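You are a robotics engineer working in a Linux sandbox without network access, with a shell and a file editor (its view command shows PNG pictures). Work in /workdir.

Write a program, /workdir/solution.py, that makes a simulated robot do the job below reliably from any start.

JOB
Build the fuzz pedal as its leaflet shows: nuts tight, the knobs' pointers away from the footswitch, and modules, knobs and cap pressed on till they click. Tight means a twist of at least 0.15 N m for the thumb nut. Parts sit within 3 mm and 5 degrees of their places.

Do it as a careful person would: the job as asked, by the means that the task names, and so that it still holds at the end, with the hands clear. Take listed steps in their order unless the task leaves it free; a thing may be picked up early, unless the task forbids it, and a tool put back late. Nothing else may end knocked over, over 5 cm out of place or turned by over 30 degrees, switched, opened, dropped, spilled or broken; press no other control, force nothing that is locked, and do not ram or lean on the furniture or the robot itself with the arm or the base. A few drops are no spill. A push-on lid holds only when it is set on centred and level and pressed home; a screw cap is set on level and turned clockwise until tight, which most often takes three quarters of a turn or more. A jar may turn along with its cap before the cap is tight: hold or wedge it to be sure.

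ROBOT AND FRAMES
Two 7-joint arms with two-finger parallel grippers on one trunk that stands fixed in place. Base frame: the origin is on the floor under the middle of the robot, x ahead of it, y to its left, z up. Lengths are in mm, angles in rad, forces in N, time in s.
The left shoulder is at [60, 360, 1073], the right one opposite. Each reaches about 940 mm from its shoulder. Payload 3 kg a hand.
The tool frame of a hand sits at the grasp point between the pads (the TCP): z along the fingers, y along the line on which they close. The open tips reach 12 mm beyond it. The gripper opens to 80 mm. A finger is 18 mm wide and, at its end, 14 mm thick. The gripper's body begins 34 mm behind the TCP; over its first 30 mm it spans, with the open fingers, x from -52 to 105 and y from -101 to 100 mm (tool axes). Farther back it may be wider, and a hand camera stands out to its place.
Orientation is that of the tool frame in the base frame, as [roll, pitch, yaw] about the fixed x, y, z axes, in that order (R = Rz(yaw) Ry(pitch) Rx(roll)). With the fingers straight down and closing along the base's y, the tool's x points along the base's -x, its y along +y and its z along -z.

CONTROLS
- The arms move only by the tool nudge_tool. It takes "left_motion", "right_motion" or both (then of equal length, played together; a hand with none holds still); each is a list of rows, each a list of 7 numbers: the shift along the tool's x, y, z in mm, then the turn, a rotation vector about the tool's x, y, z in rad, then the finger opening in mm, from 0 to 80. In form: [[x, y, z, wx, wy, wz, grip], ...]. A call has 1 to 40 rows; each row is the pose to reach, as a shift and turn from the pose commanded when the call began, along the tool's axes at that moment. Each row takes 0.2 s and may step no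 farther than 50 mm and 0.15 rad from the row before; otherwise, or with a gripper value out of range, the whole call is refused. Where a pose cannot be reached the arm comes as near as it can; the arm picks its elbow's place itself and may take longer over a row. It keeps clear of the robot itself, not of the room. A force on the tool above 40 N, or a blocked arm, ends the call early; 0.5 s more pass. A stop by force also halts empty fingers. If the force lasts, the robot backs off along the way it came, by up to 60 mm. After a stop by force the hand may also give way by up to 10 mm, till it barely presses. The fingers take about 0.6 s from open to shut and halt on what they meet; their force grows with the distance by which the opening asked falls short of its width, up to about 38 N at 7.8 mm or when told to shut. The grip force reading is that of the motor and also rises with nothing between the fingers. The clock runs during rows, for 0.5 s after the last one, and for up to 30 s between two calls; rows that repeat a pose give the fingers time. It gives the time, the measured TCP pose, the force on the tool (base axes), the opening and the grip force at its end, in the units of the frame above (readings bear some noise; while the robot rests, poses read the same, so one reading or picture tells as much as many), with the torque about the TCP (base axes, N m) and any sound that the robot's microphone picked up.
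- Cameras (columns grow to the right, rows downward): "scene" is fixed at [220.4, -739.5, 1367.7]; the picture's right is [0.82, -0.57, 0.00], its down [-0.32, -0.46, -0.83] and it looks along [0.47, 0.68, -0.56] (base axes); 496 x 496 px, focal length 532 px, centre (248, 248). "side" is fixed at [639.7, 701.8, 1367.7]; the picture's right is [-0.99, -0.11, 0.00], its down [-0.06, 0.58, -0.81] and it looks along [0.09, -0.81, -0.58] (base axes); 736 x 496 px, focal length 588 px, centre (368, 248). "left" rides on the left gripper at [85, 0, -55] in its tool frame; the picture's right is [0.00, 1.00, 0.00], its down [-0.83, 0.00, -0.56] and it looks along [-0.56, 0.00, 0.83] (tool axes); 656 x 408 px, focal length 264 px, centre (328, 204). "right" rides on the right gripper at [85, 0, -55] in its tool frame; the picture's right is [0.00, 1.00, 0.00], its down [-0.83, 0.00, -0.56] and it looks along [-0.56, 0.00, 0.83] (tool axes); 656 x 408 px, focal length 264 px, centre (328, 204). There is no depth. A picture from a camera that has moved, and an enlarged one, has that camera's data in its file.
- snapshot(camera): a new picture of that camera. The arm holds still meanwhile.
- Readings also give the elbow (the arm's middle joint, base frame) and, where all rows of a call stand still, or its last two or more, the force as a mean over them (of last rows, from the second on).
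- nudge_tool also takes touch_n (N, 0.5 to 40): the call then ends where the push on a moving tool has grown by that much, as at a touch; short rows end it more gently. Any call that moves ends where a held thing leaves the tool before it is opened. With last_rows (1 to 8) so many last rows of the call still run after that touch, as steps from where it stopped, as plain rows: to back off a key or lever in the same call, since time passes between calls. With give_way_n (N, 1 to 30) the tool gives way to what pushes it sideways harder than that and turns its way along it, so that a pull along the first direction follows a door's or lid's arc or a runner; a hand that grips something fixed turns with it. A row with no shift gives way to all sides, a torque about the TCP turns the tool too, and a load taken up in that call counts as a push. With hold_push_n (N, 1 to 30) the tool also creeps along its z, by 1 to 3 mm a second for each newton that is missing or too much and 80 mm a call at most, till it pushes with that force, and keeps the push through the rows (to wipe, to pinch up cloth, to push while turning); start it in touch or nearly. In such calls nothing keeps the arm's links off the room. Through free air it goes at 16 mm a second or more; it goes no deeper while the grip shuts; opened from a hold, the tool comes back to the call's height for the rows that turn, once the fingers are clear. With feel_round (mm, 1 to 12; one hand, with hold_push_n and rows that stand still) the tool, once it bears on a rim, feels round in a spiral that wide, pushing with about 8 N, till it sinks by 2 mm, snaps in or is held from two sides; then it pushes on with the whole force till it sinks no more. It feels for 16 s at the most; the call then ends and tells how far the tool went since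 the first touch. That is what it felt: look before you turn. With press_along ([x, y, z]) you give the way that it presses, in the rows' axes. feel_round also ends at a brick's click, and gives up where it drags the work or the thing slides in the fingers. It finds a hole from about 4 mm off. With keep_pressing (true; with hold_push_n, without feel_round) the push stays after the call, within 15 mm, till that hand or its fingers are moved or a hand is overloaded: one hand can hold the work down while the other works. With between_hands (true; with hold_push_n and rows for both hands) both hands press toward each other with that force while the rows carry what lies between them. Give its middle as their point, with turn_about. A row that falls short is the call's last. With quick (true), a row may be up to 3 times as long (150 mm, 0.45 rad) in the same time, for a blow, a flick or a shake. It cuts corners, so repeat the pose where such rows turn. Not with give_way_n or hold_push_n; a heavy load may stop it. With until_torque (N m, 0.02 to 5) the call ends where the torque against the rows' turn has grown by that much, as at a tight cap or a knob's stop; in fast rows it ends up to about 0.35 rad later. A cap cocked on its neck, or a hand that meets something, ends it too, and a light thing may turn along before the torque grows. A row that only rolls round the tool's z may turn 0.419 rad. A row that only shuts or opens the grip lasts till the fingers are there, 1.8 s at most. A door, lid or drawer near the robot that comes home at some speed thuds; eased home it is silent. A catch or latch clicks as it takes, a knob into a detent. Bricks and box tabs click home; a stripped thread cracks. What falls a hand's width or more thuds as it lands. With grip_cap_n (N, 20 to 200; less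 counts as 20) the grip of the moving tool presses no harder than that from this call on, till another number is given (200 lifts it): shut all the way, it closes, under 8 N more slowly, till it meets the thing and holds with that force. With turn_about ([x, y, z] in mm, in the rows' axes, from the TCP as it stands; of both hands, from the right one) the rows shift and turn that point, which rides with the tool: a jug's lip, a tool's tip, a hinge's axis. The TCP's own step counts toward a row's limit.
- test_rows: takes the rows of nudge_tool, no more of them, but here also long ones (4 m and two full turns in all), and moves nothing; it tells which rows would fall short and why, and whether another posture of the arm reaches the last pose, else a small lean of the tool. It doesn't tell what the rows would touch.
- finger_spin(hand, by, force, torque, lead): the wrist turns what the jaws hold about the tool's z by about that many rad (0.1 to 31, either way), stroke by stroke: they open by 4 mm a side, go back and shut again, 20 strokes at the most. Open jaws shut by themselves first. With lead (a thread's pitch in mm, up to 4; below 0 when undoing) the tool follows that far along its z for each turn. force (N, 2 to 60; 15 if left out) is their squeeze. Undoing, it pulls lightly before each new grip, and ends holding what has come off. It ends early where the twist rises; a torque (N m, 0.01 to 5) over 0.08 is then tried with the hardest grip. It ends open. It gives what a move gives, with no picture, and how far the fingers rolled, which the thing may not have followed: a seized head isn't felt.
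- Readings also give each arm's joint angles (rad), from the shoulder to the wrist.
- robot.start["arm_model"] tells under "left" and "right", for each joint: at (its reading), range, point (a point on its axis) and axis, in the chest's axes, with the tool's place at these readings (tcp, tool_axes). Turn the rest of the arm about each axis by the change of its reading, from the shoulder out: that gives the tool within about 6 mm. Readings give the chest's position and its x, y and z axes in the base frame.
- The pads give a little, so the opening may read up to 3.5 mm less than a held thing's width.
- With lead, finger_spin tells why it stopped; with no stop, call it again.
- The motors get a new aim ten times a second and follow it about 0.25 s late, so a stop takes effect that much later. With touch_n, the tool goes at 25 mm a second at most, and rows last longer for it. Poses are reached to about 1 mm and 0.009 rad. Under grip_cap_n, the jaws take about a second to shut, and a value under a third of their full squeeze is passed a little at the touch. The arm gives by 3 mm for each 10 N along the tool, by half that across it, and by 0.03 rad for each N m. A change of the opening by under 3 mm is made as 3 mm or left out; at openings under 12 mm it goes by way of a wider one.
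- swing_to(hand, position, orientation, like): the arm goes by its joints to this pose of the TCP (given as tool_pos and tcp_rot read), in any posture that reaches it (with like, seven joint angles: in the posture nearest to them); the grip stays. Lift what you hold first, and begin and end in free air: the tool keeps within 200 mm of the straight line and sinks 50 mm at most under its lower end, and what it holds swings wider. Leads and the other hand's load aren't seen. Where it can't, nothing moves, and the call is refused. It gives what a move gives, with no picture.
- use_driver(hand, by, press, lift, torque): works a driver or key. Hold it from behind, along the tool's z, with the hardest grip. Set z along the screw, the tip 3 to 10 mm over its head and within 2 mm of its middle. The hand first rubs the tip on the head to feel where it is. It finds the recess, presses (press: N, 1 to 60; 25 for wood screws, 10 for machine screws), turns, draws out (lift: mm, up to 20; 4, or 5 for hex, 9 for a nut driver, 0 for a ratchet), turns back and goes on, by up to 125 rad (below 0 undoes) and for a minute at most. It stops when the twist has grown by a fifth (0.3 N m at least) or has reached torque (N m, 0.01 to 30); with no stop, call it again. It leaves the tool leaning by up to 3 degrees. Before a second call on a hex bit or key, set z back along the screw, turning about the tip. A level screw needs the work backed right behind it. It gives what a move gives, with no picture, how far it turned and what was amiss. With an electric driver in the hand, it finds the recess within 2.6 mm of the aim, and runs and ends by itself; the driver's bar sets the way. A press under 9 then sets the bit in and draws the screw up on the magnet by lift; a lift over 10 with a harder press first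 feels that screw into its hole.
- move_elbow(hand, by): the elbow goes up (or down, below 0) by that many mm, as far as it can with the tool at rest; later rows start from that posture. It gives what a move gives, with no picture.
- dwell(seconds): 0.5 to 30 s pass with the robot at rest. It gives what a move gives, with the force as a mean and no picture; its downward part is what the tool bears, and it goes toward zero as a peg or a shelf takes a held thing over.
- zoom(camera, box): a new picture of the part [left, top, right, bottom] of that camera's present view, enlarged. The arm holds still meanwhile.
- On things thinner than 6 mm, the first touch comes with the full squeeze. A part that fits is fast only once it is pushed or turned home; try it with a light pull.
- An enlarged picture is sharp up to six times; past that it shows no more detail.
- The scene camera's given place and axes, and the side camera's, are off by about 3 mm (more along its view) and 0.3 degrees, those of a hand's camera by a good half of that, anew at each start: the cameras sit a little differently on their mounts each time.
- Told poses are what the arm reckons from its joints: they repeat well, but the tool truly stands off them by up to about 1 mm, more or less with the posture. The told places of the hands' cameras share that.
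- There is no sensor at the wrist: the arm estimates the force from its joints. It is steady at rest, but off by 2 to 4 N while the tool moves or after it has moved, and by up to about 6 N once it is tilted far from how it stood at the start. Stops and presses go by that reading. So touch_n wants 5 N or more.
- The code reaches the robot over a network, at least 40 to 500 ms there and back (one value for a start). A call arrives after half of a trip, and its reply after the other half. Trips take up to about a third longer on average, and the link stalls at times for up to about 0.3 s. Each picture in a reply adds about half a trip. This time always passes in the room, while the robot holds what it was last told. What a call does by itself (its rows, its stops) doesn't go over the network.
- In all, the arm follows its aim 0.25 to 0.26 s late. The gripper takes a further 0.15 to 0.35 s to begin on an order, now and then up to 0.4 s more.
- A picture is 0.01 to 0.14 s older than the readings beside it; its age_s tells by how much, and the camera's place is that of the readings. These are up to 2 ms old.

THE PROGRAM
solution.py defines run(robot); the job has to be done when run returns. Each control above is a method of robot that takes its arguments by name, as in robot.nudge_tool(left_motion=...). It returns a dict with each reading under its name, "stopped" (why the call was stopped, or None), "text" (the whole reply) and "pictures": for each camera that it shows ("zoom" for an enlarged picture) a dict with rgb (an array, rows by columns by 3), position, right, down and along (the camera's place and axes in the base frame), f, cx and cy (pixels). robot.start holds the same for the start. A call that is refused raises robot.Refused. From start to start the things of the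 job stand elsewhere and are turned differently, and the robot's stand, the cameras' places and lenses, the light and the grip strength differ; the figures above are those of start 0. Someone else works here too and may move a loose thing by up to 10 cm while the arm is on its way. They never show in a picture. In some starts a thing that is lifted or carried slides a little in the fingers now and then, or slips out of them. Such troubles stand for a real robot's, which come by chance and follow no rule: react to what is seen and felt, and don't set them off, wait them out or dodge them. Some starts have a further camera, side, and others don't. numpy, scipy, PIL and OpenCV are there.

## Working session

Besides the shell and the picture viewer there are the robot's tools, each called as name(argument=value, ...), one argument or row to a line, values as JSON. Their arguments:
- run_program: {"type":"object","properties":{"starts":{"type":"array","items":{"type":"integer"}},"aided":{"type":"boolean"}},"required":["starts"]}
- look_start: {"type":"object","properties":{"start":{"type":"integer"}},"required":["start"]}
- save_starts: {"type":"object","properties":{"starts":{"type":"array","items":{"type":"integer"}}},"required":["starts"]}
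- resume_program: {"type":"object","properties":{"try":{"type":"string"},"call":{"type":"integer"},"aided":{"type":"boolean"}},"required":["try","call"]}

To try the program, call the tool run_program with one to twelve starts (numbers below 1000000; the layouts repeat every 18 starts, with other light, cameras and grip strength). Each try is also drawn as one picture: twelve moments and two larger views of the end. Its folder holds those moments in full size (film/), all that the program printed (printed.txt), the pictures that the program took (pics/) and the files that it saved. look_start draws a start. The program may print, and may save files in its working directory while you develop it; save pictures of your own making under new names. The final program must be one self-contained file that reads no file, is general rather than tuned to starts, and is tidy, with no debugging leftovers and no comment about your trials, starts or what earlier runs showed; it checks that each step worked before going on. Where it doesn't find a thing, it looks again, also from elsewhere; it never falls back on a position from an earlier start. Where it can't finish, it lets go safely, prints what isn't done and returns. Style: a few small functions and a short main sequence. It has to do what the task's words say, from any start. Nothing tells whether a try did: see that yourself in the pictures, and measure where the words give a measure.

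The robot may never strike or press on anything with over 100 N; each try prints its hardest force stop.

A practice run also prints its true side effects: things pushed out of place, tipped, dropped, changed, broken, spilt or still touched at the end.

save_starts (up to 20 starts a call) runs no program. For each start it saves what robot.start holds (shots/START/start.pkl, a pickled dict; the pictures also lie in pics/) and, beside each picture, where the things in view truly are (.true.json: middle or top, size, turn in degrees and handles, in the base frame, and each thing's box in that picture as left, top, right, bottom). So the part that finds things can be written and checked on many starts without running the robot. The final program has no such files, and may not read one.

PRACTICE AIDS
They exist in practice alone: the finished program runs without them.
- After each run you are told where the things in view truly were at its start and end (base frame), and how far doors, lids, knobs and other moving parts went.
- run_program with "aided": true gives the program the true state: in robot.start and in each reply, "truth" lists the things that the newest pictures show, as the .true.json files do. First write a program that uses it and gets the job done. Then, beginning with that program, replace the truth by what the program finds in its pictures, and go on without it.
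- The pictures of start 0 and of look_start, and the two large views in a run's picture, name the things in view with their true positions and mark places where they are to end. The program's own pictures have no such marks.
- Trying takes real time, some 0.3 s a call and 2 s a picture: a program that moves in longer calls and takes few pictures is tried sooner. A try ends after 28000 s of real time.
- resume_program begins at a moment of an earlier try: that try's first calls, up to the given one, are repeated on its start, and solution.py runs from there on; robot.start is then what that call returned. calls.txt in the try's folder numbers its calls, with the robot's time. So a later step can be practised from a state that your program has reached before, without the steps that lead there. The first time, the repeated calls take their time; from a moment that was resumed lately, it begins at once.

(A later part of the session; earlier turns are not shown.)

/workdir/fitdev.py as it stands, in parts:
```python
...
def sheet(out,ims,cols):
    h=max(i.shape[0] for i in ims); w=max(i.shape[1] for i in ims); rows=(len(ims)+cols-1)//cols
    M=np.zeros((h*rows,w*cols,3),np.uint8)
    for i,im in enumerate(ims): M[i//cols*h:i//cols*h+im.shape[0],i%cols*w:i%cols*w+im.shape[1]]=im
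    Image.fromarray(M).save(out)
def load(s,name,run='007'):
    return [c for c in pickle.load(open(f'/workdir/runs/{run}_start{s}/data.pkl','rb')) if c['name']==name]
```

run_program(
  starts=[18,19,20,21,22,23,24,25,26],
)

```text
start 18: the program ran to its end; ended at 23 s after 22 calls; force stops 0; side effects: none; picture: runs/009_start18/film.png
truly, at the start (base frame, mm): nine volt battery middle [709.0, 253.0, 757.0], turned 131.0 degrees; circuit board middle [882.0, 210.0, 774.0], turned 150.0 degrees; pedal lid middle [879.0, -303.0, 765.0], turned 85.0 degrees; red clipping module middle [639.0, 119.0, 754.0], turned -80.0 degrees; yellow clipping module middle [719.0, -164.0, 754.0], turned 115.0 degrees; thumb nut middle [609.0, -64.0, 754.0], turned -122.0 degrees; thumb nut middle [705.0, -345.0, 754.0], turned -27.0 degrees; pedal knob middle [633.0, -171.0, 756.0], turned -54.0 degrees; pedal knob middle [773.0, -227.0, 756.0], turned 81.0 degrees; pedal knob middle [737.0, -481.0, 756.0], turned -42.0 degrees; footswitch cap middle [621.0, -1.0, 754.0], turned 114.0 degrees; pedal board middle [753.0, -114.0, 748.0], turned -90.0 degrees
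truly, at the end (base frame, mm): nine volt battery middle [709.0, 253.0, 757.0], turned 131.0 degrees; circuit board middle [882.0, 210.0, 774.0], turned 150.0 degrees; pedal lid middle [879.0, -303.0, 765.0], turned 85.0 degrees; red clipping module middle [639.0, 119.0, 754.0], turned -80.0 degrees; yellow clipping module middle [719.0, -164.0, 754.0], turned 115.0 degrees; thumb nut middle [609.0, -64.0, 754.0], turned -122.0 degrees; thumb nut middle [705.0, -345.0, 754.0], turned -27.0 degrees; pedal knob middle [633.0, -171.0, 756.0], turned -54.0 degrees; pedal knob middle [773.0, -227.0, 756.0], turned 81.0 degrees; pedal knob middle [737.0, -481.0, 756.0], turned -42.0 degrees; footswitch cap middle [621.0, -1.0, 754.0], turned 114.0 degrees; pedal board middle [753.0, -114.0, 748.0], turned -90.0 degrees; pedal case middle [808.0, -114.0, 776.0], turned -90.0 degrees

start 19: the program ran to its end; ended at 26 s after 22 calls; force stops 0; side effects: none; picture: runs/009_start19/film.png
truly, at the start (base frame, mm): nine volt battery middle [652.0, 292.0, 757.0], turned -128.0 degrees; circuit board middle [812.0, 211.0, 778.0], turned 107.0 degrees; pedal lid middle [854.0, -290.0, 767.0], turned -91.0 degrees; red clipping module middle [606.0, 246.0, 754.0], turned -172.0 degrees; yellow clipping module middle [699.0, -183.0, 754.0], turned -77.0 degrees; thumb nut middle [605.0, -15.0, 754.0], turned -54.0 degrees; thumb nut middle [619.0, -246.0, 754.0], turned -98.0 degrees; pedal knob middle [796.0, -165.0, 756.0], turned 73.0 degrees; pedal knob middle [618.0, -207.0, 756.0], turned -15.0 degrees; pedal knob middle [777.0, -423.0, 756.0], turned 122.0 degrees; footswitch cap middle [723.0, -317.0, 754.0], turned -147.0 degrees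; pedal board middle [753.0, -64.0, 748.0], turned -90.0 degrees; pedal case middle [808.0, -64.0, 776.0], turned -90.0 degrees
truly, at the end (base frame, mm): nine volt battery middle [652.0, 292.0, 757.0], turned -128.0 degrees; circuit board middle [812.0, 211.0, 778.0], turned 107.0 degrees; pedal lid middle [854.0, -290.0, 767.0], turned -91.0 degrees; red clipping module middle [606.0, 246.0, 754.0], turned -172.0 degrees; yellow clipping module middle [699.0, -183.0, 754.0], turned -77.0 degrees; thumb nut middle [605.0, -15.0, 754.0], turned -54.0 degrees; thumb nut middle [619.0, -246.0, 754.0], turned -98.0 degrees; pedal knob middle [796.0, -165.0, 756.0], turned 73.0 degrees; pedal knob middle [618.0, -207.0, 756.0], turned -15.0 degrees; pedal knob middle [777.0, -423.0, 756.0], turned 122.0 degrees; footswitch cap middle [723.0, -317.0, 754.0], turned -147.0 degrees; pedal board middle [753.0, -64.0, 748.0], turned -90.0 degrees; pedal case middle [808.0, -64.0, 776.0], turned -90.0 degrees

start 20: the program ran to its end; ended at 30 s after 22 calls; force stops 0; side effects: none; picture: runs/009_start20/film.png
truly, at the start (base frame, mm): nine volt battery middle [641.0, 305.0, 757.0], turned 154.0 degrees; circuit board middle [788.0, 346.0, 770.0], turned 110.0 degrees; pedal lid middle [823.0, -259.0, 767.0], turned -90.0 degrees; red clipping module middle [635.0, 156.0, 754.0], turned -32.0 degrees; yellow clipping module middle [751.0, 203.0, 754.0], turned 68.0 degrees; thumb nut middle [684.0, -250.0, 754.0], turned 94.0 degrees; thumb nut middle [620.0, -59.0, 754.0], turned 123.0 degrees; pedal knob middle [610.0, -124.0, 756.0], turned -173.0 degrees; pedal knob middle [719.0, -140.0, 756.0], turned 162.0 degrees; pedal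 knob middle [734.0, -379.0, 756.0], turned -146.0 degrees; footswitch cap middle [612.0, -351.0, 754.0], turned -56.0 degrees; pedal board middle [753.0, -14.0, 748.0], turned -90.0 degrees; pedal case middle [808.0, -14.0, 776.0], turned -90.0 degrees
truly, at the end (base frame, mm): nine volt battery middle [641.0, 305.0, 757.0], turned 154.0 degrees; circuit board middle [788.0, 346.0, 770.0], turned 110.0 degrees; pedal lid middle [823.0, -259.0, 767.0], turned -90.0 degrees; red clipping module middle [635.0, 156.0, 754.0], turned -32.0 degrees; yellow clipping module middle [751.0, 203.0, 754.0], turned 68.0 degrees; thumb nut middle [684.0, -250.0, 754.0], turned 94.0 degrees; thumb nut middle [620.0, -59.0, 754.0], turned 123.0 degrees; pedal knob middle [610.0, -124.0, 756.0], turned -173.0 degrees; pedal knob middle [719.0, -140.0, 756.0], turned 162.0 degrees; pedal knob middle [734.0, -379.0, 756.0], turned -146.0 degrees; footswitch cap middle [612.0, -351.0, 754.0], turned -56.0 degrees; pedal board middle [753.0, -14.0, 748.0], turned -90.0 degrees; pedal case middle [808.0, -14.0, 776.0], turned -90.0 degrees

start 21: the program ran to its end; ended at 23 s after 22 calls; force stops 0; side effects: none; picture: runs/009_start21/film.png
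truly, at the start (base frame, mm): nine volt battery middle [698.0, 376.0, 757.0], turned -147.0 degrees; circuit board middle [854.0, 343.0, 775.0], turned -135.0 degrees; pedal lid middle [817.0, -184.0, 767.0], turned 37.0 degrees; red clipping module middle [630.0, 139.0, 754.0], turned 81.0 degrees; yellow clipping module middle [727.0, 262.0, 754.0], turned 64.0 degrees; thumb nut middle [711.0, -30.0, 754.0], turned 177.0 degrees; thumb nut middle [612.0, -92.0, 754.0], turned 177.0 degrees; pedal knob middle [619.0, -160.0, 756.0], turned 164.0 degrees; pedal knob middle [643.0, -196.0, 756.0], turned 103.0 degrees; pedal knob middle [642.0, -288.0, 756.0], turned 94.0 degrees; footswitch cap middle [611.0, -7.0, 754.0], turned -132.0 degrees; pedal board middle [753.0, 36.0, 748.0], turned -90.0 degrees; pedal case middle [808.0, 36.0, 776.0], turned -90.0 degrees
truly, at the end (base frame, mm): nine volt battery middle [698.0, 376.0, 757.0], turned -147.0 degrees; circuit board middle [854.0, 343.0, 775.0], turned -135.0 degrees; pedal lid middle [817.0, -184.0, 767.0], turned 37.0 degrees; red clipping module middle [630.0, 139.0, 754.0], turned 81.0 degrees; yellow clipping module middle [727.0, 262.0, 754.0], turned 64.0 degrees; thumb nut middle [711.0, -30.0, 754.0], turned 177.0 degrees; thumb nut middle [612.0, -92.0, 754.0], turned 177.0 degrees; pedal knob middle [619.0, -160.0, 756.0], turned 164.0 degrees; pedal knob middle [643.0, -196.0, 756.0], turned 103.0 degrees; pedal knob middle [642.0, -288.0, 756.0], turned 94.0 degrees; footswitch cap middle [611.0, -7.0, 754.0], turned -132.0 degrees; pedal board middle [753.0, 36.0, 748.0], turned -90.0 degrees; pedal case middle [808.0, 36.0, 776.0], turned -90.0 degrees

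start 22: the program ran to its end; ended at 24 s after 22 calls; force stops 0; side effects: none; picture: runs/009_start22/film.png
truly, at the start (base frame, mm): nine volt battery middle [663.0, 370.0, 757.0], turned -69.0 degrees; circuit board middle [889.0, 326.0, 777.0], turned 169.0 degrees; pedal lid middle [820.0, -181.0, 767.0], turned -176.0 degrees; red clipping module middle [643.0, -52.0, 754.0], turned 169.0 degrees; yellow clipping module middle [658.0, -134.0, 754.0], turned -37.0 degrees; thumb nut middle [735.0, 270.0, 754.0], turned 115.0 degrees; thumb nut middle [816.0, 180.0, 754.0], turned -120.0 degrees; pedal knob middle [782.0, -69.0, 756.0], turned 160.0 degrees; pedal knob middle [724.0, -74.0, 756.0], turned 162.0 degrees; pedal knob middle [739.0, -283.0, 756.0], turned 15.0 degrees; footswitch cap middle [615.0, 62.0, 754.0], turned 93.0 degrees; pedal board middle [753.0, 36.0, 748.0], turned -90.0 degrees
truly, at the end (base frame, mm): nine volt battery middle [663.0, 370.0, 757.0], turned -69.0 degrees; circuit board middle [889.0, 326.0, 777.0], turned 169.0 degrees; pedal lid middle [820.0, -181.0, 767.0], turned -176.0 degrees; red clipping module middle [643.0, -52.0, 754.0], turned 169.0 degrees; yellow clipping module middle [658.0, -134.0, 754.0], turned -37.0 degrees; thumb nut middle [735.0, 270.0, 754.0], turned 115.0 degrees; thumb nut middle [816.0, 180.0, 754.0], turned -120.0 degrees; pedal knob middle [782.0, -69.0, 756.0], turned 160.0 degrees; pedal knob middle [724.0, -74.0, 756.0], turned 162.0 degrees; pedal knob middle [739.0, -283.0, 756.0], turned 15.0 degrees; footswitch cap middle [615.0, 62.0, 754.0], turned 93.0 degrees; pedal board middle [753.0, 36.0, 748.0], turned -90.0 degrees; pedal case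 middle [808.0, 36.0, 776.0], turned -90.0 degrees

start 23: the program ran to its end; ended at 28 s after 22 calls; force stops 0; side effects: none; picture: runs/009_start23/film.png
truly, at the start (base frame, mm): nine volt battery middle [707.0, 377.0, 753.0], turned -5.0 degrees; circuit board middle [785.0, 242.0, 778.0], turned -134.0 degrees; pedal lid middle [823.0, -259.0, 767.0], turned -90.0 degrees; red clipping module middle [603.0, 215.0, 754.0], turned 91.0 degrees; yellow clipping module middle [664.0, -39.0, 754.0], turned -38.0 degrees; thumb nut middle [619.0, -76.0, 754.0], turned -50.0 degrees; thumb nut middle [634.0, 5.0, 754.0], turned -178.0 degrees; pedal knob middle [734.0, -249.0, 756.0], turned 3.0 degrees; pedal knob middle [740.0, -189.0, 756.0], turned 7.0 degrees; pedal knob middle [663.0, -382.0, 756.0], turned 83.0 degrees; footswitch cap middle [765.0, -123.0, 754.0], turned -44.0 degrees; pedal board middle [753.0, -14.0, 748.0], turned -90.0 degrees; pedal case middle [808.0, -14.0, 776.0], turned -90.0 degrees
truly, at the end (base frame, mm): nine volt battery middle [707.0, 377.0, 753.0], turned -5.0 degrees; circuit board middle [785.0, 242.0, 778.0], turned -134.0 degrees; pedal lid middle [823.0, -259.0, 767.0], turned -90.0 degrees; red clipping module middle [603.0, 215.0, 754.0], turned 91.0 degrees; yellow clipping module middle [664.0, -39.0, 754.0], turned -38.0 degrees; thumb nut middle [619.0, -76.0, 754.0], turned -50.0 degrees; thumb nut middle [634.0, 5.0, 754.0], turned -178.0 degrees; pedal knob middle [734.0, -249.0, 756.0], turned 3.0 degrees; pedal knob middle [740.0, -189.0, 756.0], turned 7.0 degrees; pedal knob middle [663.0, -382.0, 756.0], turned 83.0 degrees; footswitch cap middle [765.0, -123.0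, 754.0], turned -44.0 degrees; pedal board middle [753.0, -14.0, 748.0], turned -90.0 degrees; pedal case middle [808.0, -14.0, 776.0], turned -90.0 degrees

start 24: the program ran to its end; ended at 32 s after 22 calls; force stops 0; side effects: none; picture: runs/009_start24/film.png
truly, at the start (base frame, mm): nine volt battery middle [759.0, 325.0, 757.0], turned 164.0 degrees; circuit board middle [628.0, 313.0, 770.0], turned 165.0 degrees; pedal lid middle [823.0, -259.0, 767.0], turned -90.0 degrees; red clipping module middle [665.0, -45.0, 754.0], turned -179.0 degrees; yellow clipping module middle [606.0, 158.0, 754.0], turned -155.0 degrees; thumb nut middle [834.0, 137.0, 754.0], turned -150.0 degrees; thumb nut middle [644.0, -197.0, 754.0], turned 175.0 degrees; pedal knob middle [625.0, -263.0, 756.0], turned -113.0 degrees; pedal knob middle [616.0, -47.0, 756.0], turned -179.0 degrees; pedal knob middle [732.0, -277.0, 756.0], turned -64.0 degrees; footswitch cap middle [784.0, -153.0, 754.0], turned -23.0 degrees
truly, at the end (base frame, mm): nine volt battery middle [759.0, 325.0, 757.0], turned 164.0 degrees; circuit board middle [628.0, 313.0, 770.0], turned 165.0 degrees; pedal lid middle [823.0, -259.0, 767.0], turned -90.0 degrees; red clipping module middle [665.0, -45.0, 754.0], turned -179.0 degrees; yellow clipping module middle [606.0, 158.0, 754.0], turned -155.0 degrees; thumb nut middle [834.0, 137.0, 754.0], turned -150.0 degrees; thumb nut middle [644.0, -197.0, 754.0], turned 175.0 degrees; pedal knob middle [625.0, -263.0, 756.0], turned -113.0 degrees; pedal knob middle [616.0, -47.0, 756.0], turned -179.0 degrees; pedal knob middle [732.0, -277.0, 756.0], turned -64.0 degrees; footswitch cap middle [784.0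, -153.0, 754.0], turned -23.0 degrees; pedal board middle [753.0, -14.0, 748.0], turned -90.0 degrees; pedal case middle [808.0, -14.0, 776.0], turned -90.0 degrees

start 25: the program ran to its end; ended at 29 s after 22 calls; force stops 0; side effects: none; picture: runs/009_start25/film.png
truly, at the start (base frame, mm): nine volt battery middle [749.0, 367.0, 757.0], turned -31.0 degrees; circuit board middle [898.0, 339.0, 776.0], turned 3.0 degrees; pedal lid middle [640.0, 94.0, 759.0], turned -173.0 degrees; red clipping module middle [873.0, 230.0, 754.0], turned 71.0 degrees; yellow clipping module middle [678.0, -2.0, 754.0], turned 53.0 degrees; thumb nut middle [617.0, -111.0, 754.0], turned 166.0 degrees; thumb nut middle [600.0, 380.0, 754.0], turned -8.0 degrees; pedal knob middle [869.0, -29.0, 756.0], turned 91.0 degrees; pedal knob middle [718.0, -3.0, 756.0], turned 127.0 degrees; pedal knob middle [752.0, -245.0, 756.0], turned 179.0 degrees; footswitch cap middle [632.0, -34.0, 754.0], turned -31.0 degrees
truly, at the end (base frame, mm): nine volt battery middle [749.0, 367.0, 757.0], turned -31.0 degrees; circuit board middle [898.0, 339.0, 776.0], turned 3.0 degrees; pedal lid middle [640.0, 94.0, 759.0], turned -173.0 degrees; red clipping module middle [873.0, 230.0, 754.0], turned 71.0 degrees; yellow clipping module middle [678.0, -2.0, 754.0], turned 53.0 degrees; thumb nut middle [617.0, -111.0, 754.0], turned 166.0 degrees; thumb nut middle [600.0, 380.0, 754.0], turned -8.0 degrees; pedal knob middle [869.0, -29.0, 756.0], turned 91.0 degrees; pedal knob middle [718.0, -3.0, 756.0], turned 127.0 degrees; pedal knob middle [752.0, -245.0, 756.0], turned 179.0 degrees; footswitch cap middle [632.0, -34.0, 754.0], turned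 -31.0 degrees; pedal board middle [753.0, 86.0, 748.0], turned -90.0 degrees; pedal case middle [808.0, 86.0, 776.0], turned -90.0 degrees

start 26: the program ran to its end; ended at 24 s after 22 calls; force stops 0; side effects: none; picture: runs/009_start26/film.png
truly, at the start (base frame, mm): nine volt battery middle [652.0, 439.0, 757.0], turned -86.0 degrees; circuit board middle [763.0, 397.0, 770.0], turned -39.0 degrees; pedal lid middle [803.0, -165.0, 767.0], turned -59.0 degrees; red clipping module middle [630.0, 33.0, 754.0], turned -72.0 degrees; yellow clipping module middle [696.0, 33.0, 754.0], turned -115.0 degrees; thumb nut middle [847.0, 231.0, 754.0], turned -38.0 degrees; thumb nut middle [609.0, 176.0, 754.0], turned -1.0 degrees; pedal knob middle [610.0, -149.0, 756.0], turned 159.0 degrees; pedal knob middle [641.0, -83.0, 756.0], turned 71.0 degrees; pedal knob middle [695.0, -295.0, 751.0], turned 38.0 degrees; footswitch cap middle [689.0, -30.0, 754.0], turned -22.0 degrees; pedal board middle [753.0, 86.0, 748.0], turned -90.0 degrees; pedal case middle [808.0, 86.0, 776.0], turned -90.0 degrees
truly, at the end (base frame, mm): nine volt battery middle [652.0, 439.0, 757.0], turned -86.0 degrees; circuit board middle [763.0, 397.0, 770.0], turned -39.0 degrees; pedal lid middle [803.0, -165.0, 767.0], turned -59.0 degrees; red clipping module middle [630.0, 33.0, 754.0], turned -72.0 degrees; yellow clipping module middle [696.0, 33.0, 754.0], turned -115.0 degrees; thumb nut middle [847.0, 231.0, 754.0], turned -38.0 degrees; thumb nut middle [609.0, 176.0, 754.0], turned -1.0 degrees; pedal knob middle [610.0, -149.0, 756.0], turned 159.0 degrees; pedal knob middle [641.0, -83.0, 756.0], turned 71.0 degrees; pedal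 knob middle [695.0, -295.0, 751.0], turned 38.0 degrees; footswitch cap middle [689.0, -30.0, 754.0], turned -22.0 degrees; pedal board middle [753.0, 86.0, 748.0], turned -90.0 degrees; pedal case middle [808.0, 86.0, 776.0], turned -90.0 degrees
```

run_program(
  starts=[27,28,29,30,31,32,33,34,35],
)

```text
start 27: the program ran to its end; ended at 23 s after 22 calls; force stops 0; side effects: none; picture: runs/010_start27/film.png
truly, at the start (base frame, mm): nine volt battery middle [661.0, 270.0, 757.0], turned 98.0 degrees; circuit board middle [780.0, 296.0, 770.0], turned 13.0 degrees; pedal lid middle [823.0, -309.0, 767.0], turned -90.0 degrees; red clipping module middle [854.0, 97.0, 754.0], turned 66.0 degrees; yellow clipping module middle [635.0, -108.0, 754.0], turned -20.0 degrees; thumb nut middle [600.0, 272.0, 754.0], turned -46.0 degrees; thumb nut middle [759.0, -207.0, 754.0], turned -98.0 degrees; pedal knob middle [687.0, -193.0, 756.0], turned -53.0 degrees; pedal knob middle [620.0, -218.0, 756.0], turned -27.0 degrees; pedal knob middle [697.0, -453.0, 749.0], turned 180.0 degrees; footswitch cap middle [842.0, 42.0, 754.0], turned 5.0 degrees
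truly, at the end (base frame, mm): nine volt battery middle [661.0, 270.0, 757.0], turned 98.0 degrees; circuit board middle [780.0, 296.0, 770.0], turned 13.0 degrees; pedal lid middle [823.0, -309.0, 767.0], turned -90.0 degrees; red clipping module middle [854.0, 97.0, 754.0], turned 66.0 degrees; yellow clipping module middle [635.0, -108.0, 754.0], turned -20.0 degrees; thumb nut middle [600.0, 272.0, 754.0], turned -46.0 degrees; thumb nut middle [759.0, -207.0, 754.0], turned -98.0 degrees; pedal knob middle [687.0, -193.0, 756.0], turned -53.0 degrees; pedal knob middle [620.0, -218.0, 756.0], turned -27.0 degrees; pedal knob middle [697.0, -453.0, 749.0], turned 180.0 degrees; footswitch cap middle [842.0, 42.0, 754.0], turned 5.0 degrees; pedal board middle [753.0, -64.0, 748.0], turned -90.0 degrees; pedal case middle [808.0, -64.0, 776.0], turned -90.0 degrees

start 28: the program ran to its end; ended at 26 s after 22 calls; force stops 0; side effects: none; picture: runs/010_start28/film.png
truly, at the start (base frame, mm): nine volt battery middle [644.0, 217.0, 757.0], turned -70.0 degrees; circuit board middle [774.0, 241.0, 770.0], turned 22.0 degrees; pedal lid middle [823.0, -359.0, 767.0], turned -90.0 degrees; red clipping module middle [646.0, -99.0, 754.0], turned 158.0 degrees; yellow clipping module middle [649.0, -154.0, 754.0], turned 2.0 degrees; thumb nut middle [671.0, -358.0, 754.0], turned 38.0 degrees; thumb nut middle [606.0, -4.0, 754.0], turned 3.0 degrees; pedal knob middle [852.0, -8.0, 756.0], turned 155.0 degrees; pedal knob middle [691.0, -193.0, 756.0], turned -22.0 degrees; pedal knob middle [717.0, -394.0, 756.0], turned 19.0 degrees; footswitch cap middle [606.0, 65.0, 754.0], turned -95.0 degrees; pedal board middle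 [753.0, -114.0, 748.0], turned -90.0 degrees; pedal case middle [808.0, -114.0, 776.0], turned -90.0 degrees
truly, at the end (base frame, mm): nine volt battery middle [644.0, 217.0, 757.0], turned -70.0 degrees; circuit board middle [774.0, 241.0, 770.0], turned 22.0 degrees; pedal lid middle [823.0, -359.0, 767.0], turned -90.0 degrees; red clipping module middle [646.0, -99.0, 754.0], turned 158.0 degrees; yellow clipping module middle [649.0, -154.0, 754.0], turned 2.0 degrees; thumb nut middle [671.0, -358.0, 754.0], turned 38.0 degrees; thumb nut middle [606.0, -4.0, 754.0], turned 3.0 degrees; pedal knob middle [852.0, -8.0, 756.0], turned 155.0 degrees; pedal knob middle [691.0, -193.0, 756.0], turned -22.0 degrees; pedal knob middle [717.0, -394.0, 756.0], turned 19.0 degrees; footswitch cap middle [606.0, 65.0, 754.0], turned -95.0 degrees; pedal board middle [753.0, -114.0, 748.0], turned -90.0 degrees; pedal case middle [808.0, -114.0, 776.0], turned -90.0 degrees

start 29: the program ran to its end; ended at 36 s after 22 calls; force stops 0; side effects: none; picture: runs/010_start29/film.png
truly, at the start (base frame, mm): nine volt battery middle [818.0, 388.0, 757.0], turned 32.0 degrees; circuit board middle [825.0, 281.0, 778.0], turned -90.0 degrees; pedal lid middle [755.0, -180.0, 766.0], turned 7.0 degrees; red clipping module middle [637.0, 33.0, 754.0], turned -66.0 degrees; yellow clipping module middle [745.0, 267.0, 754.0], turned -160.0 degrees; thumb nut middle [614.0, 127.0, 754.0], turned -69.0 degrees; thumb nut middle [617.0, 327.0, 754.0], turned -45.0 degrees; pedal knob middle [650.0, -152.0, 756.0], turned 94.0 degrees; pedal knob middle [609.0, -24.0, 756.0], turned -147.0 degrees; pedal knob middle [693.0, -306.0, 756.0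], turned -37.0 degrees; footswitch cap middle [659.0, -81.0, 754.0], turned 95.0 degrees; pedal board middle [753.0, 36.0, 748.0], turned -90.0 degrees; pedal case middle [808.0, 36.0, 776.0], turned -90.0 degrees
truly, at the end (base frame, mm): nine volt battery middle [818.0, 388.0, 757.0], turned 32.0 degrees; circuit board middle [825.0, 281.0, 778.0], turned -90.0 degrees; pedal lid middle [755.0, -180.0, 766.0], turned 7.0 degrees; red clipping module middle [637.0, 33.0, 754.0], turned -66.0 degrees; yellow clipping module middle [745.0, 267.0, 754.0], turned -160.0 degrees; thumb nut middle [614.0, 127.0, 754.0], turned -69.0 degrees; thumb nut middle [617.0, 327.0, 754.0], turned -45.0 degrees; pedal knob middle [650.0, -152.0, 756.0], turned 94.0 degrees; pedal knob middle [609.0, -24.0, 756.0], turned -147.0 degrees; pedal knob middle [693.0, -306.0, 756.0], turned -37.0 degrees; footswitch cap middle [659.0, -81.0, 754.0], turned 95.0 degrees; pedal board middle [753.0, 36.0, 748.0], turned -90.0 degrees; pedal case middle [808.0, 36.0, 776.0], turned -90.0 degrees

start 30: the program ran to its end; ended at 32 s after 22 calls; force stops 0; side effects: none; picture: runs/010_start30/film.png
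truly, at the start (base frame, mm): nine volt battery middle [627.0, 233.0, 757.0], turned 57.0 degrees; circuit board middle [839.0, 177.0, 778.0], turned 53.0 degrees; pedal lid middle [823.0, -309.0, 767.0], turned -90.0 degrees; red clipping module middle [641.0, 67.0, 754.0], turned -20.0 degrees; yellow clipping module middle [615.0, 184.0, 754.0], turned 107.0 degrees; thumb nut middle [861.0, 57.0, 754.0], turned -41.0 degrees; thumb nut middle [815.0, -200.0, 754.0], turned 0.0 degrees; pedal knob middle [608.0, -29.0, 756.0], turned -137.0 degrees; pedal knob middle [663.0, -100.0, 756.0], turned -57.0 degrees; pedal knob middle [712.0, -410.0, 756.0], turned 23.0 degrees; footswitch cap middle [718.0, -147.0, 754.0], turned -123.0 degrees; pedal board middle [753.0, -64.0, 748.0], turned -90.0 degrees; pedal case middle [808.0, -64.0, 776.0], turned -90.0 degrees
truly, at the end (base frame, mm): nine volt battery middle [627.0, 233.0, 757.0], turned 57.0 degrees; circuit board middle [839.0, 177.0, 778.0], turned 53.0 degrees; pedal lid middle [823.0, -309.0, 767.0], turned -90.0 degrees; red clipping module middle [641.0, 67.0, 754.0], turned -20.0 degrees; yellow clipping module middle [615.0, 184.0, 754.0], turned 107.0 degrees; thumb nut middle [861.0, 57.0, 754.0], turned -41.0 degrees; thumb nut middle [815.0, -200.0, 754.0], turned 0.0 degrees; pedal knob middle [608.0, -29.0, 756.0], turned -137.0 degrees; pedal knob middle [663.0, -100.0, 756.0], turned -57.0 degrees; pedal knob middle [712.0, -410.0, 756.0], turned 23.0 degrees; footswitch cap middle [718.0, -147.0, 754.0], turned -123.0 degrees; pedal board middle [753.0, -64.0, 748.0], turned -90.0 degrees; pedal case middle [808.0, -64.0, 776.0], turned -90.0 degrees

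start 31: the program ran to its end; ended at 34 s after 22 calls; force stops 0; side effects: none; picture: runs/010_start31/film.png
truly, at the start (base frame, mm): nine volt battery middle [688.0, 335.0, 757.0], turned -1.0 degrees; circuit board middle [828.0, 247.0, 778.0], turned 163.0 degrees; pedal lid middle [823.0, -259.0, 767.0], turned -90.0 degrees; red clipping module middle [607.0, 19.0, 754.0], turned -17.0 degrees; yellow clipping module middle [615.0, -87.0, 754.0], turned 73.0 degrees; thumb nut middle [689.0, -164.0, 754.0], turned -161.0 degrees; thumb nut middle [805.0, -144.0, 754.0], turned -174.0 degrees; pedal knob middle [716.0, -118.0, 756.0], turned 6.0 degrees; pedal knob middle [663.0, -268.0, 756.0], turned 85.0 degrees; pedal knob middle [733.0, -318.0, 756.0], turned -90.0 degrees; footswitch cap middle [600.0, -212.0, 754.0], turned 126.0 degrees; pedal board middle [753.0, -14.0, 748.0], turned -90.0 degrees; pedal case middle [808.0, -14.0, 776.0], turned -90.0 degrees
truly, at the end (base frame, mm): nine volt battery middle [688.0, 335.0, 757.0], turned -1.0 degrees; circuit board middle [828.0, 247.0, 778.0], turned 163.0 degrees; pedal lid middle [823.0, -259.0, 767.0], turned -90.0 degrees; red clipping module middle [607.0, 19.0, 754.0], turned -17.0 degrees; yellow clipping module middle [615.0, -87.0, 754.0], turned 73.0 degrees; thumb nut middle [689.0, -164.0, 754.0], turned -161.0 degrees; thumb nut middle [805.0, -144.0, 754.0], turned -174.0 degrees; pedal knob middle [716.0, -118.0, 756.0], turned 6.0 degrees; pedal knob middle [663.0, -268.0, 756.0], turned 85.0 degrees; pedal knob middle [733.0, -318.0, 756.0], turned -90.0 degrees; footswitch cap middle [600.0, -212.0, 754.0], turned 126.0 degrees; pedal board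 middle [753.0, -14.0, 748.0], turned -90.0 degrees; pedal case middle [808.0, -14.0, 776.0], turned -90.0 degrees

start 32: the program ran to its end; ended at 26 s after 22 calls; force stops 0; side effects: none; picture: runs/010_start32/film.png
truly, at the start (base frame, mm): nine volt battery middle [677.0, 290.0, 757.0], turned -16.0 degrees; circuit board middle [765.0, 392.0, 770.0], turned -93.0 degrees; pedal lid middle [823.0, -209.0, 767.0], turned -90.0 degrees; red clipping module middle [604.0, 61.0, 754.0], turned 155.0 degrees; yellow clipping module middle [632.0, 177.0, 754.0], turned -30.0 degrees; thumb nut middle [636.0, -100.0, 754.0], turned 163.0 degrees; thumb nut middle [608.0, -37.0, 754.0], turned -105.0 degrees; pedal knob middle [681.0, -82.0, 756.0], turned 73.0 degrees; pedal knob middle [799.0, -87.0, 756.0], turned 151.0 degrees; pedal knob middle [647.0, -287.0, 756.0], turned 143.0 degrees; footswitch cap middle [677.0, -167.0, 754.0], turned 39.0 degrees; pedal board middle [753.0, 36.0, 748.0], turned -90.0 degrees; pedal case middle [808.0, 36.0, 776.0], turned -90.0 degrees
truly, at the end (base frame, mm): nine volt battery middle [677.0, 290.0, 757.0], turned -16.0 degrees; circuit board middle [765.0, 392.0, 770.0], turned -93.0 degrees; pedal lid middle [823.0, -209.0, 767.0], turned -90.0 degrees; red clipping module middle [604.0, 61.0, 754.0], turned 155.0 degrees; yellow clipping module middle [632.0, 177.0, 754.0], turned -30.0 degrees; thumb nut middle [636.0, -100.0, 754.0], turned 163.0 degrees; thumb nut middle [608.0, -37.0, 754.0], turned -105.0 degrees; pedal knob middle [681.0, -82.0, 756.0], turned 73.0 degrees; pedal knob middle [799.0, -87.0, 756.0], turned 151.0 degrees; pedal knob middle [647.0,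 -287.0, 756.0], turned 143.0 degrees; footswitch cap middle [677.0, -167.0, 754.0], turned 39.0 degrees; pedal board middle [753.0, 36.0, 748.0], turned -90.0 degrees; pedal case middle [808.0, 36.0, 776.0], turned -90.0 degrees

start 33: the program ran to its end; ended at 24 s after 22 calls; force stops 0; side effects: none; picture: runs/010_start33/film.png
truly, at the start (base frame, mm): nine volt battery middle [760.0, 367.0, 757.0], turned -94.0 degrees; circuit board middle [879.0, 382.0, 777.0], turned -102.0 degrees; pedal lid middle [793.0, -99.0, 765.0], turned 177.0 degrees; red clipping module middle [770.0, 303.0, 754.0], turned 140.0 degrees; yellow clipping module middle [859.0, 249.0, 754.0], turned -8.0 degrees; thumb nut middle [660.0, 72.0, 754.0], turned 136.0 degrees; thumb nut middle [697.0, -4.0, 754.0], turned -18.0 degrees; pedal knob middle [606.0, 110.0, 756.0], turned -138.0 degrees; pedal knob middle [659.0, -67.0, 756.0], turned 54.0 degrees; pedal knob middle [768.0, -247.0, 756.0], turned -94.0 degrees; footswitch cap middle [617.0, -129.0, 754.0], turned -177.0 degrees; pedal board middle [753.0, 86.0, 748.0], turned -90.0 degrees; pedal case middle [808.0, 86.0, 776.0], turned -90.0 degrees
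truly, at the end (base frame, mm): nine volt battery middle [760.0, 367.0, 757.0], turned -94.0 degrees; circuit board middle [879.0, 382.0, 777.0], turned -102.0 degrees; pedal lid middle [793.0, -99.0, 765.0], turned 177.0 degrees; red clipping module middle [770.0, 303.0, 754.0], turned 140.0 degrees; yellow clipping module middle [859.0, 249.0, 754.0], turned -8.0 degrees; thumb nut middle [660.0, 72.0, 754.0], turned 136.0 degrees; thumb nut middle [697.0, -4.0, 754.0], turned -18.0 degrees; pedal knob middle [606.0, 110.0, 756.0], turned -138.0 degrees; pedal knob middle [659.0, -67.0, 756.0], turned 54.0 degrees; pedal knob middle [768.0, -247.0, 756.0], turned -94.0 degrees; footswitch cap middle [617.0, -129.0, 754.0], turned -177.0 degrees; pedal board middle [753.0, 86.0, 748.0], turned -90.0 degrees; pedal case middle [808.0, 86.0, 776.0], turned -90.0 degrees

start 34: the program ran to its end; ended at 34 s after 22 calls; force stops 0; side effects: none; picture: runs/010_start34/film.png
truly, at the start (base frame, mm): nine volt battery middle [677.0, 204.0, 757.0], turned 133.0 degrees; circuit board middle [797.0, 270.0, 770.0], turned 130.0 degrees; pedal lid middle [823.0, -319.0, 767.0], turned 127.0 degrees; red clipping module middle [612.0, 152.0, 754.0], turned -91.0 degrees; yellow clipping module middle [848.0, 96.0, 754.0], turned -90.0 degrees; thumb nut middle [705.0, -280.0, 754.0], turned -3.0 degrees; thumb nut middle [785.0, -180.0, 754.0], turned -167.0 degrees; pedal knob middle [604.0, 7.0, 756.0], turned -59.0 degrees; pedal knob middle [647.0, -245.0, 756.0], turned -101.0 degrees; pedal knob middle [659.0, -381.0, 756.0], turned 170.0 degrees; footswitch cap middle [598.0, -157.0, 754.0], turned 127.0 degrees; pedal board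 middle [753.0, -64.0, 748.0], turned -90.0 degrees; pedal case middle [808.0, -64.0, 776.0], turned -90.0 degrees
truly, at the end (base frame, mm): nine volt battery middle [677.0, 204.0, 757.0], turned 133.0 degrees; circuit board middle [797.0, 270.0, 770.0], turned 130.0 degrees; pedal lid middle [823.0, -319.0, 767.0], turned 127.0 degrees; red clipping module middle [612.0, 152.0, 754.0], turned -91.0 degrees; yellow clipping module middle [848.0, 96.0, 754.0], turned -90.0 degrees; thumb nut middle [705.0, -280.0, 754.0], turned -3.0 degrees; thumb nut middle [785.0, -180.0, 754.0], turned -167.0 degrees; pedal knob middle [604.0, 7.0, 756.0], turned -59.0 degrees; pedal knob middle [647.0, -245.0, 756.0], turned -101.0 degrees; pedal knob middle [659.0, -381.0, 756.0], turned 170.0 degrees; footswitch cap middle [598.0, -157.0, 754.0], turned 127.0 degrees; pedal board middle [753.0, -64.0, 748.0], turned -90.0 degrees; pedal case middle [808.0, -64.0, 776.0], turned -90.0 degrees

start 35: the program ran to its end; ended at 26 s after 22 calls; force stops 0; side effects: none; picture: runs/010_start35/film.png
truly, at the start (base frame, mm): nine volt battery middle [720.0, 295.0, 757.0], turned -89.0 degrees; circuit board middle [864.0, 326.0, 777.0], turned 104.0 degrees; pedal lid middle [837.0, -147.0, 765.0], turned 2.0 degrees; red clipping module middle [613.0, 263.0, 754.0], turned 47.0 degrees; yellow clipping module middle [607.0, -93.0, 754.0], turned -15.0 degrees; thumb nut middle [621.0, 338.0, 754.0], turned 79.0 degrees; thumb nut middle [660.0, -195.0, 754.0], turned 76.0 degrees; pedal knob middle [618.0, -307.0, 756.0], turned 143.0 degrees; pedal knob middle [608.0, -135.0, 756.0], turned 44.0 degrees; pedal knob middle [739.0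, -324.0, 756.0], turned 135.0 degrees; footswitch cap middle [617.0, 15.0, 754.0], turned 98.0 degrees; pedal board middle [753.0, 36.0, 748.0], turned -90.0 degrees; pedal case middle [808.0, 36.0, 776.0], turned -90.0 degrees
truly, at the end (base frame, mm): nine volt battery middle [720.0, 295.0, 757.0], turned -89.0 degrees; circuit board middle [864.0, 326.0, 777.0], turned 104.0 degrees; pedal lid middle [837.0, -147.0, 765.0], turned 2.0 degrees; red clipping module middle [613.0, 263.0, 754.0], turned 47.0 degrees; yellow clipping module middle [607.0, -93.0, 754.0], turned -15.0 degrees; thumb nut middle [621.0, 338.0, 754.0], turned 79.0 degrees; thumb nut middle [660.0, -195.0, 754.0], turned 76.0 degrees; pedal knob middle [618.0, -307.0, 756.0], turned 143.0 degrees; pedal knob middle [608.0, -135.0, 756.0], turned 44.0 degrees; pedal knob middle [739.0, -324.0, 756.0], turned 135.0 degrees; footswitch cap middle [617.0, 15.0, 754.0], turned 98.0 degrees; pedal board middle [753.0, 36.0, 748.0], turned -90.0 degrees; pedal case middle [808.0, 36.0, 776.0], turned -90.0 degrees
```

```bash
cd /workdir && cat >> fitdev.py <<'EOF'
def survey(n):
    D=pickle.load(open(f'/workdir/runs/{"009" if n<9 else "010"}_start{n+18}/data.pkl','rb'))
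    for c in D: c['rgb']=cv2.imdecode(c['rgb'],1)
    return D
EOF
python3 -c "
exec(open('fitdev.py').read())
ims=[]
for n in range(18):
    for c in survey(n):
        if c['name']=='wide' and c['hand']==('left','right')[n%2]: ims.append(c['rgb'][20:310,60:600])
sheet('v/a.png',ims,3)
"
```

```text
(no output)
```

View /workdir/v/a.png

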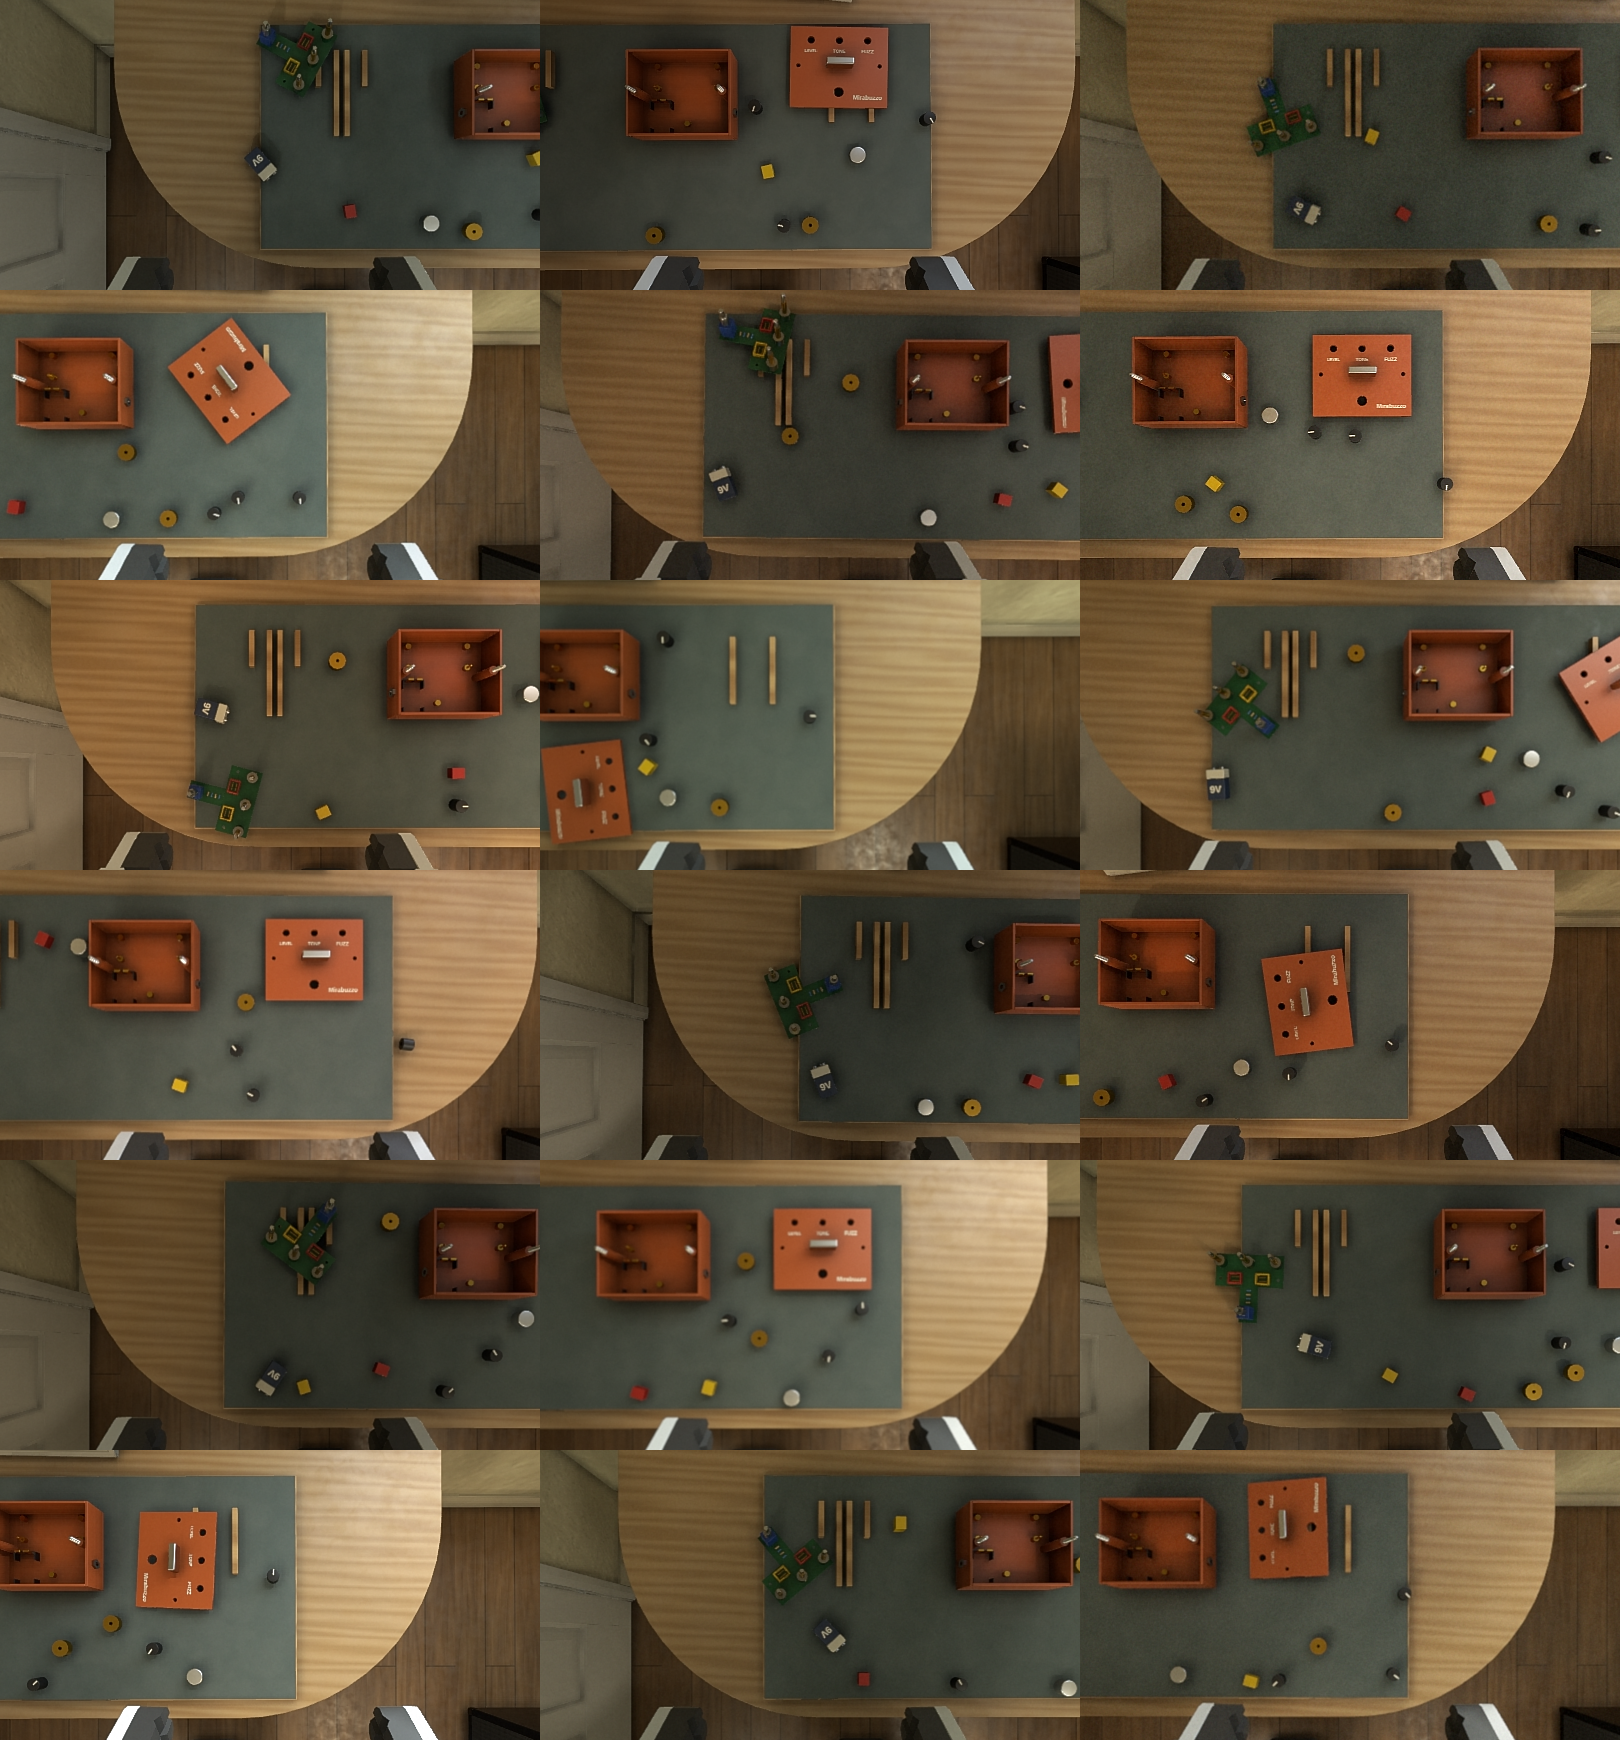

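```bash
cd /workdir && python3 -c "
import json,pickle
print(json.dumps(json.load(open('shots/8/pics/000_left.true.json')))[:1500])
d=pickle.load(open('shots/8/start.pkl','rb'))
print(d['arm_model']['left'])
"; ls shots/8/pics
```

```text
{"time_s": 0.0, "things": [{"name": "nine volt battery", "centre": [652.0, 439.0, 757.0], "size": [26.0, 48.0, 17.0], "yaw": -86.0, "tilt": 0, "foot_top_z": [748.0, 765.0], "box": [449, 201, 476, 231]}, {"name": "circuit board", "centre": [763.0, 397.0, 770.0], "size": [104.0, 105.0, 44.0], "yaw": -39.0, "tilt": 0, "foot_top_z": [748.0, 792.0], "box": [394, 245, 462, 303]}, {"name": "pedal lid", "centre": [803.0, -165.0, 767.0], "size": [145.0, 120.0, 22.0], "yaw": -59.0, "tilt": 0, "foot_top_z": [756.0, 778.0], "box": [64, 245, 170, 310]}, {"name": "red clipping module", "centre": [630.0, 33.0, 754.0], "size": [16.0, 12.0, 19.0], "yaw": -73.0, "tilt": 90, "foot_top_z": [748.0, 760.0], "box": [190, 196, 209, 212]}, {"name": "yellow clipping module", "centre": [696.0, 33.0, 754.0], "size": [16.0, 12.0, 19.0], "yaw": -115.0, "tilt": 90, "foot_top_z": [748.0, 760.0], "box": [203, 229, 217, 244]}, {"name": "thumb nut", "centre": [847.0, 231.0, 754.0], "size": [25.0, 25.0, 13.0], "yaw": -39.0, "tilt": 0, "foot_top_z": [748.0, 761.0], "box": [322, 289, 335, 301]}, {"name": "thumb nut", "centre": [609.0, 176.0, 754.0], "size": [25.0, 25.0, 13.0], "yaw": -1.0, "tilt": 0, "foot_top_z": [748.0, 761.0], "box": [283, 184, 301, 202]}, {"name": "pedal knob", "centre": [610.0, -149.0, 756.0], "size": [19.0, 19.0, 16.0], "yaw": 158.0, "tilt": 0, "foot_top_z": [748.0, 764.0], "box": [61, 185, 84, 201]}, {"name": "pedal knob", "centre": [641.0, -83.0, 756.0], "size": [19.0, 19.0, 16.0], "yaw":
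{'at': [0.14678, -0.25918, 0.14626, 2.4576, 0.04887, 0.94073, 0.25883], 'range': [[-2.86234, 2.86234], [-1.72788, 1.72788], [-2.86234, 2.86234], [0.10472, 3.03687], [-2.86234, 2.86234], [-0.57596, 3.12414], [-3.64774, 2.07694]], 'point': [[60.0, 360.0, 0.0], [60.0, 360.0, 0.0], [-20.1, 371.8, 305.4], [56.2, 348.4, 326.4], [401.9, 252.1, 166.8], [401.9, 252.1, 166.8], [486.9, 229.3, 59.9]], 'axis': [[0.0, 0.0, -1.0], [0.1463, 0.9892, 0.0], [0.2536, -0.0375, -0.9666], [0.2841, 0.9581, 0.0374], [-0.7808, 0.2085, 0.5889], [0.2566, 0.9665, -0.0021], [0.0002, 0.0021, 1.0]], 'slides': [False, False, False, False, False, False, False], 'tcp': [486.9, 229.1, -40.1], 'tool_axes': [[-1.0, 0.0006, 0.0002], [0.0006, 1.0, -0.0021], [-0.0002, -0.0021, -1.0]]}
000_left.json
000_left.png
000_left.true.json
000_right.json
000_right.png
000_right.true.json
000_scene.json
000_scene.png
000_scene.true.json
000_side.json
000_side.png
000_side.true.json
```

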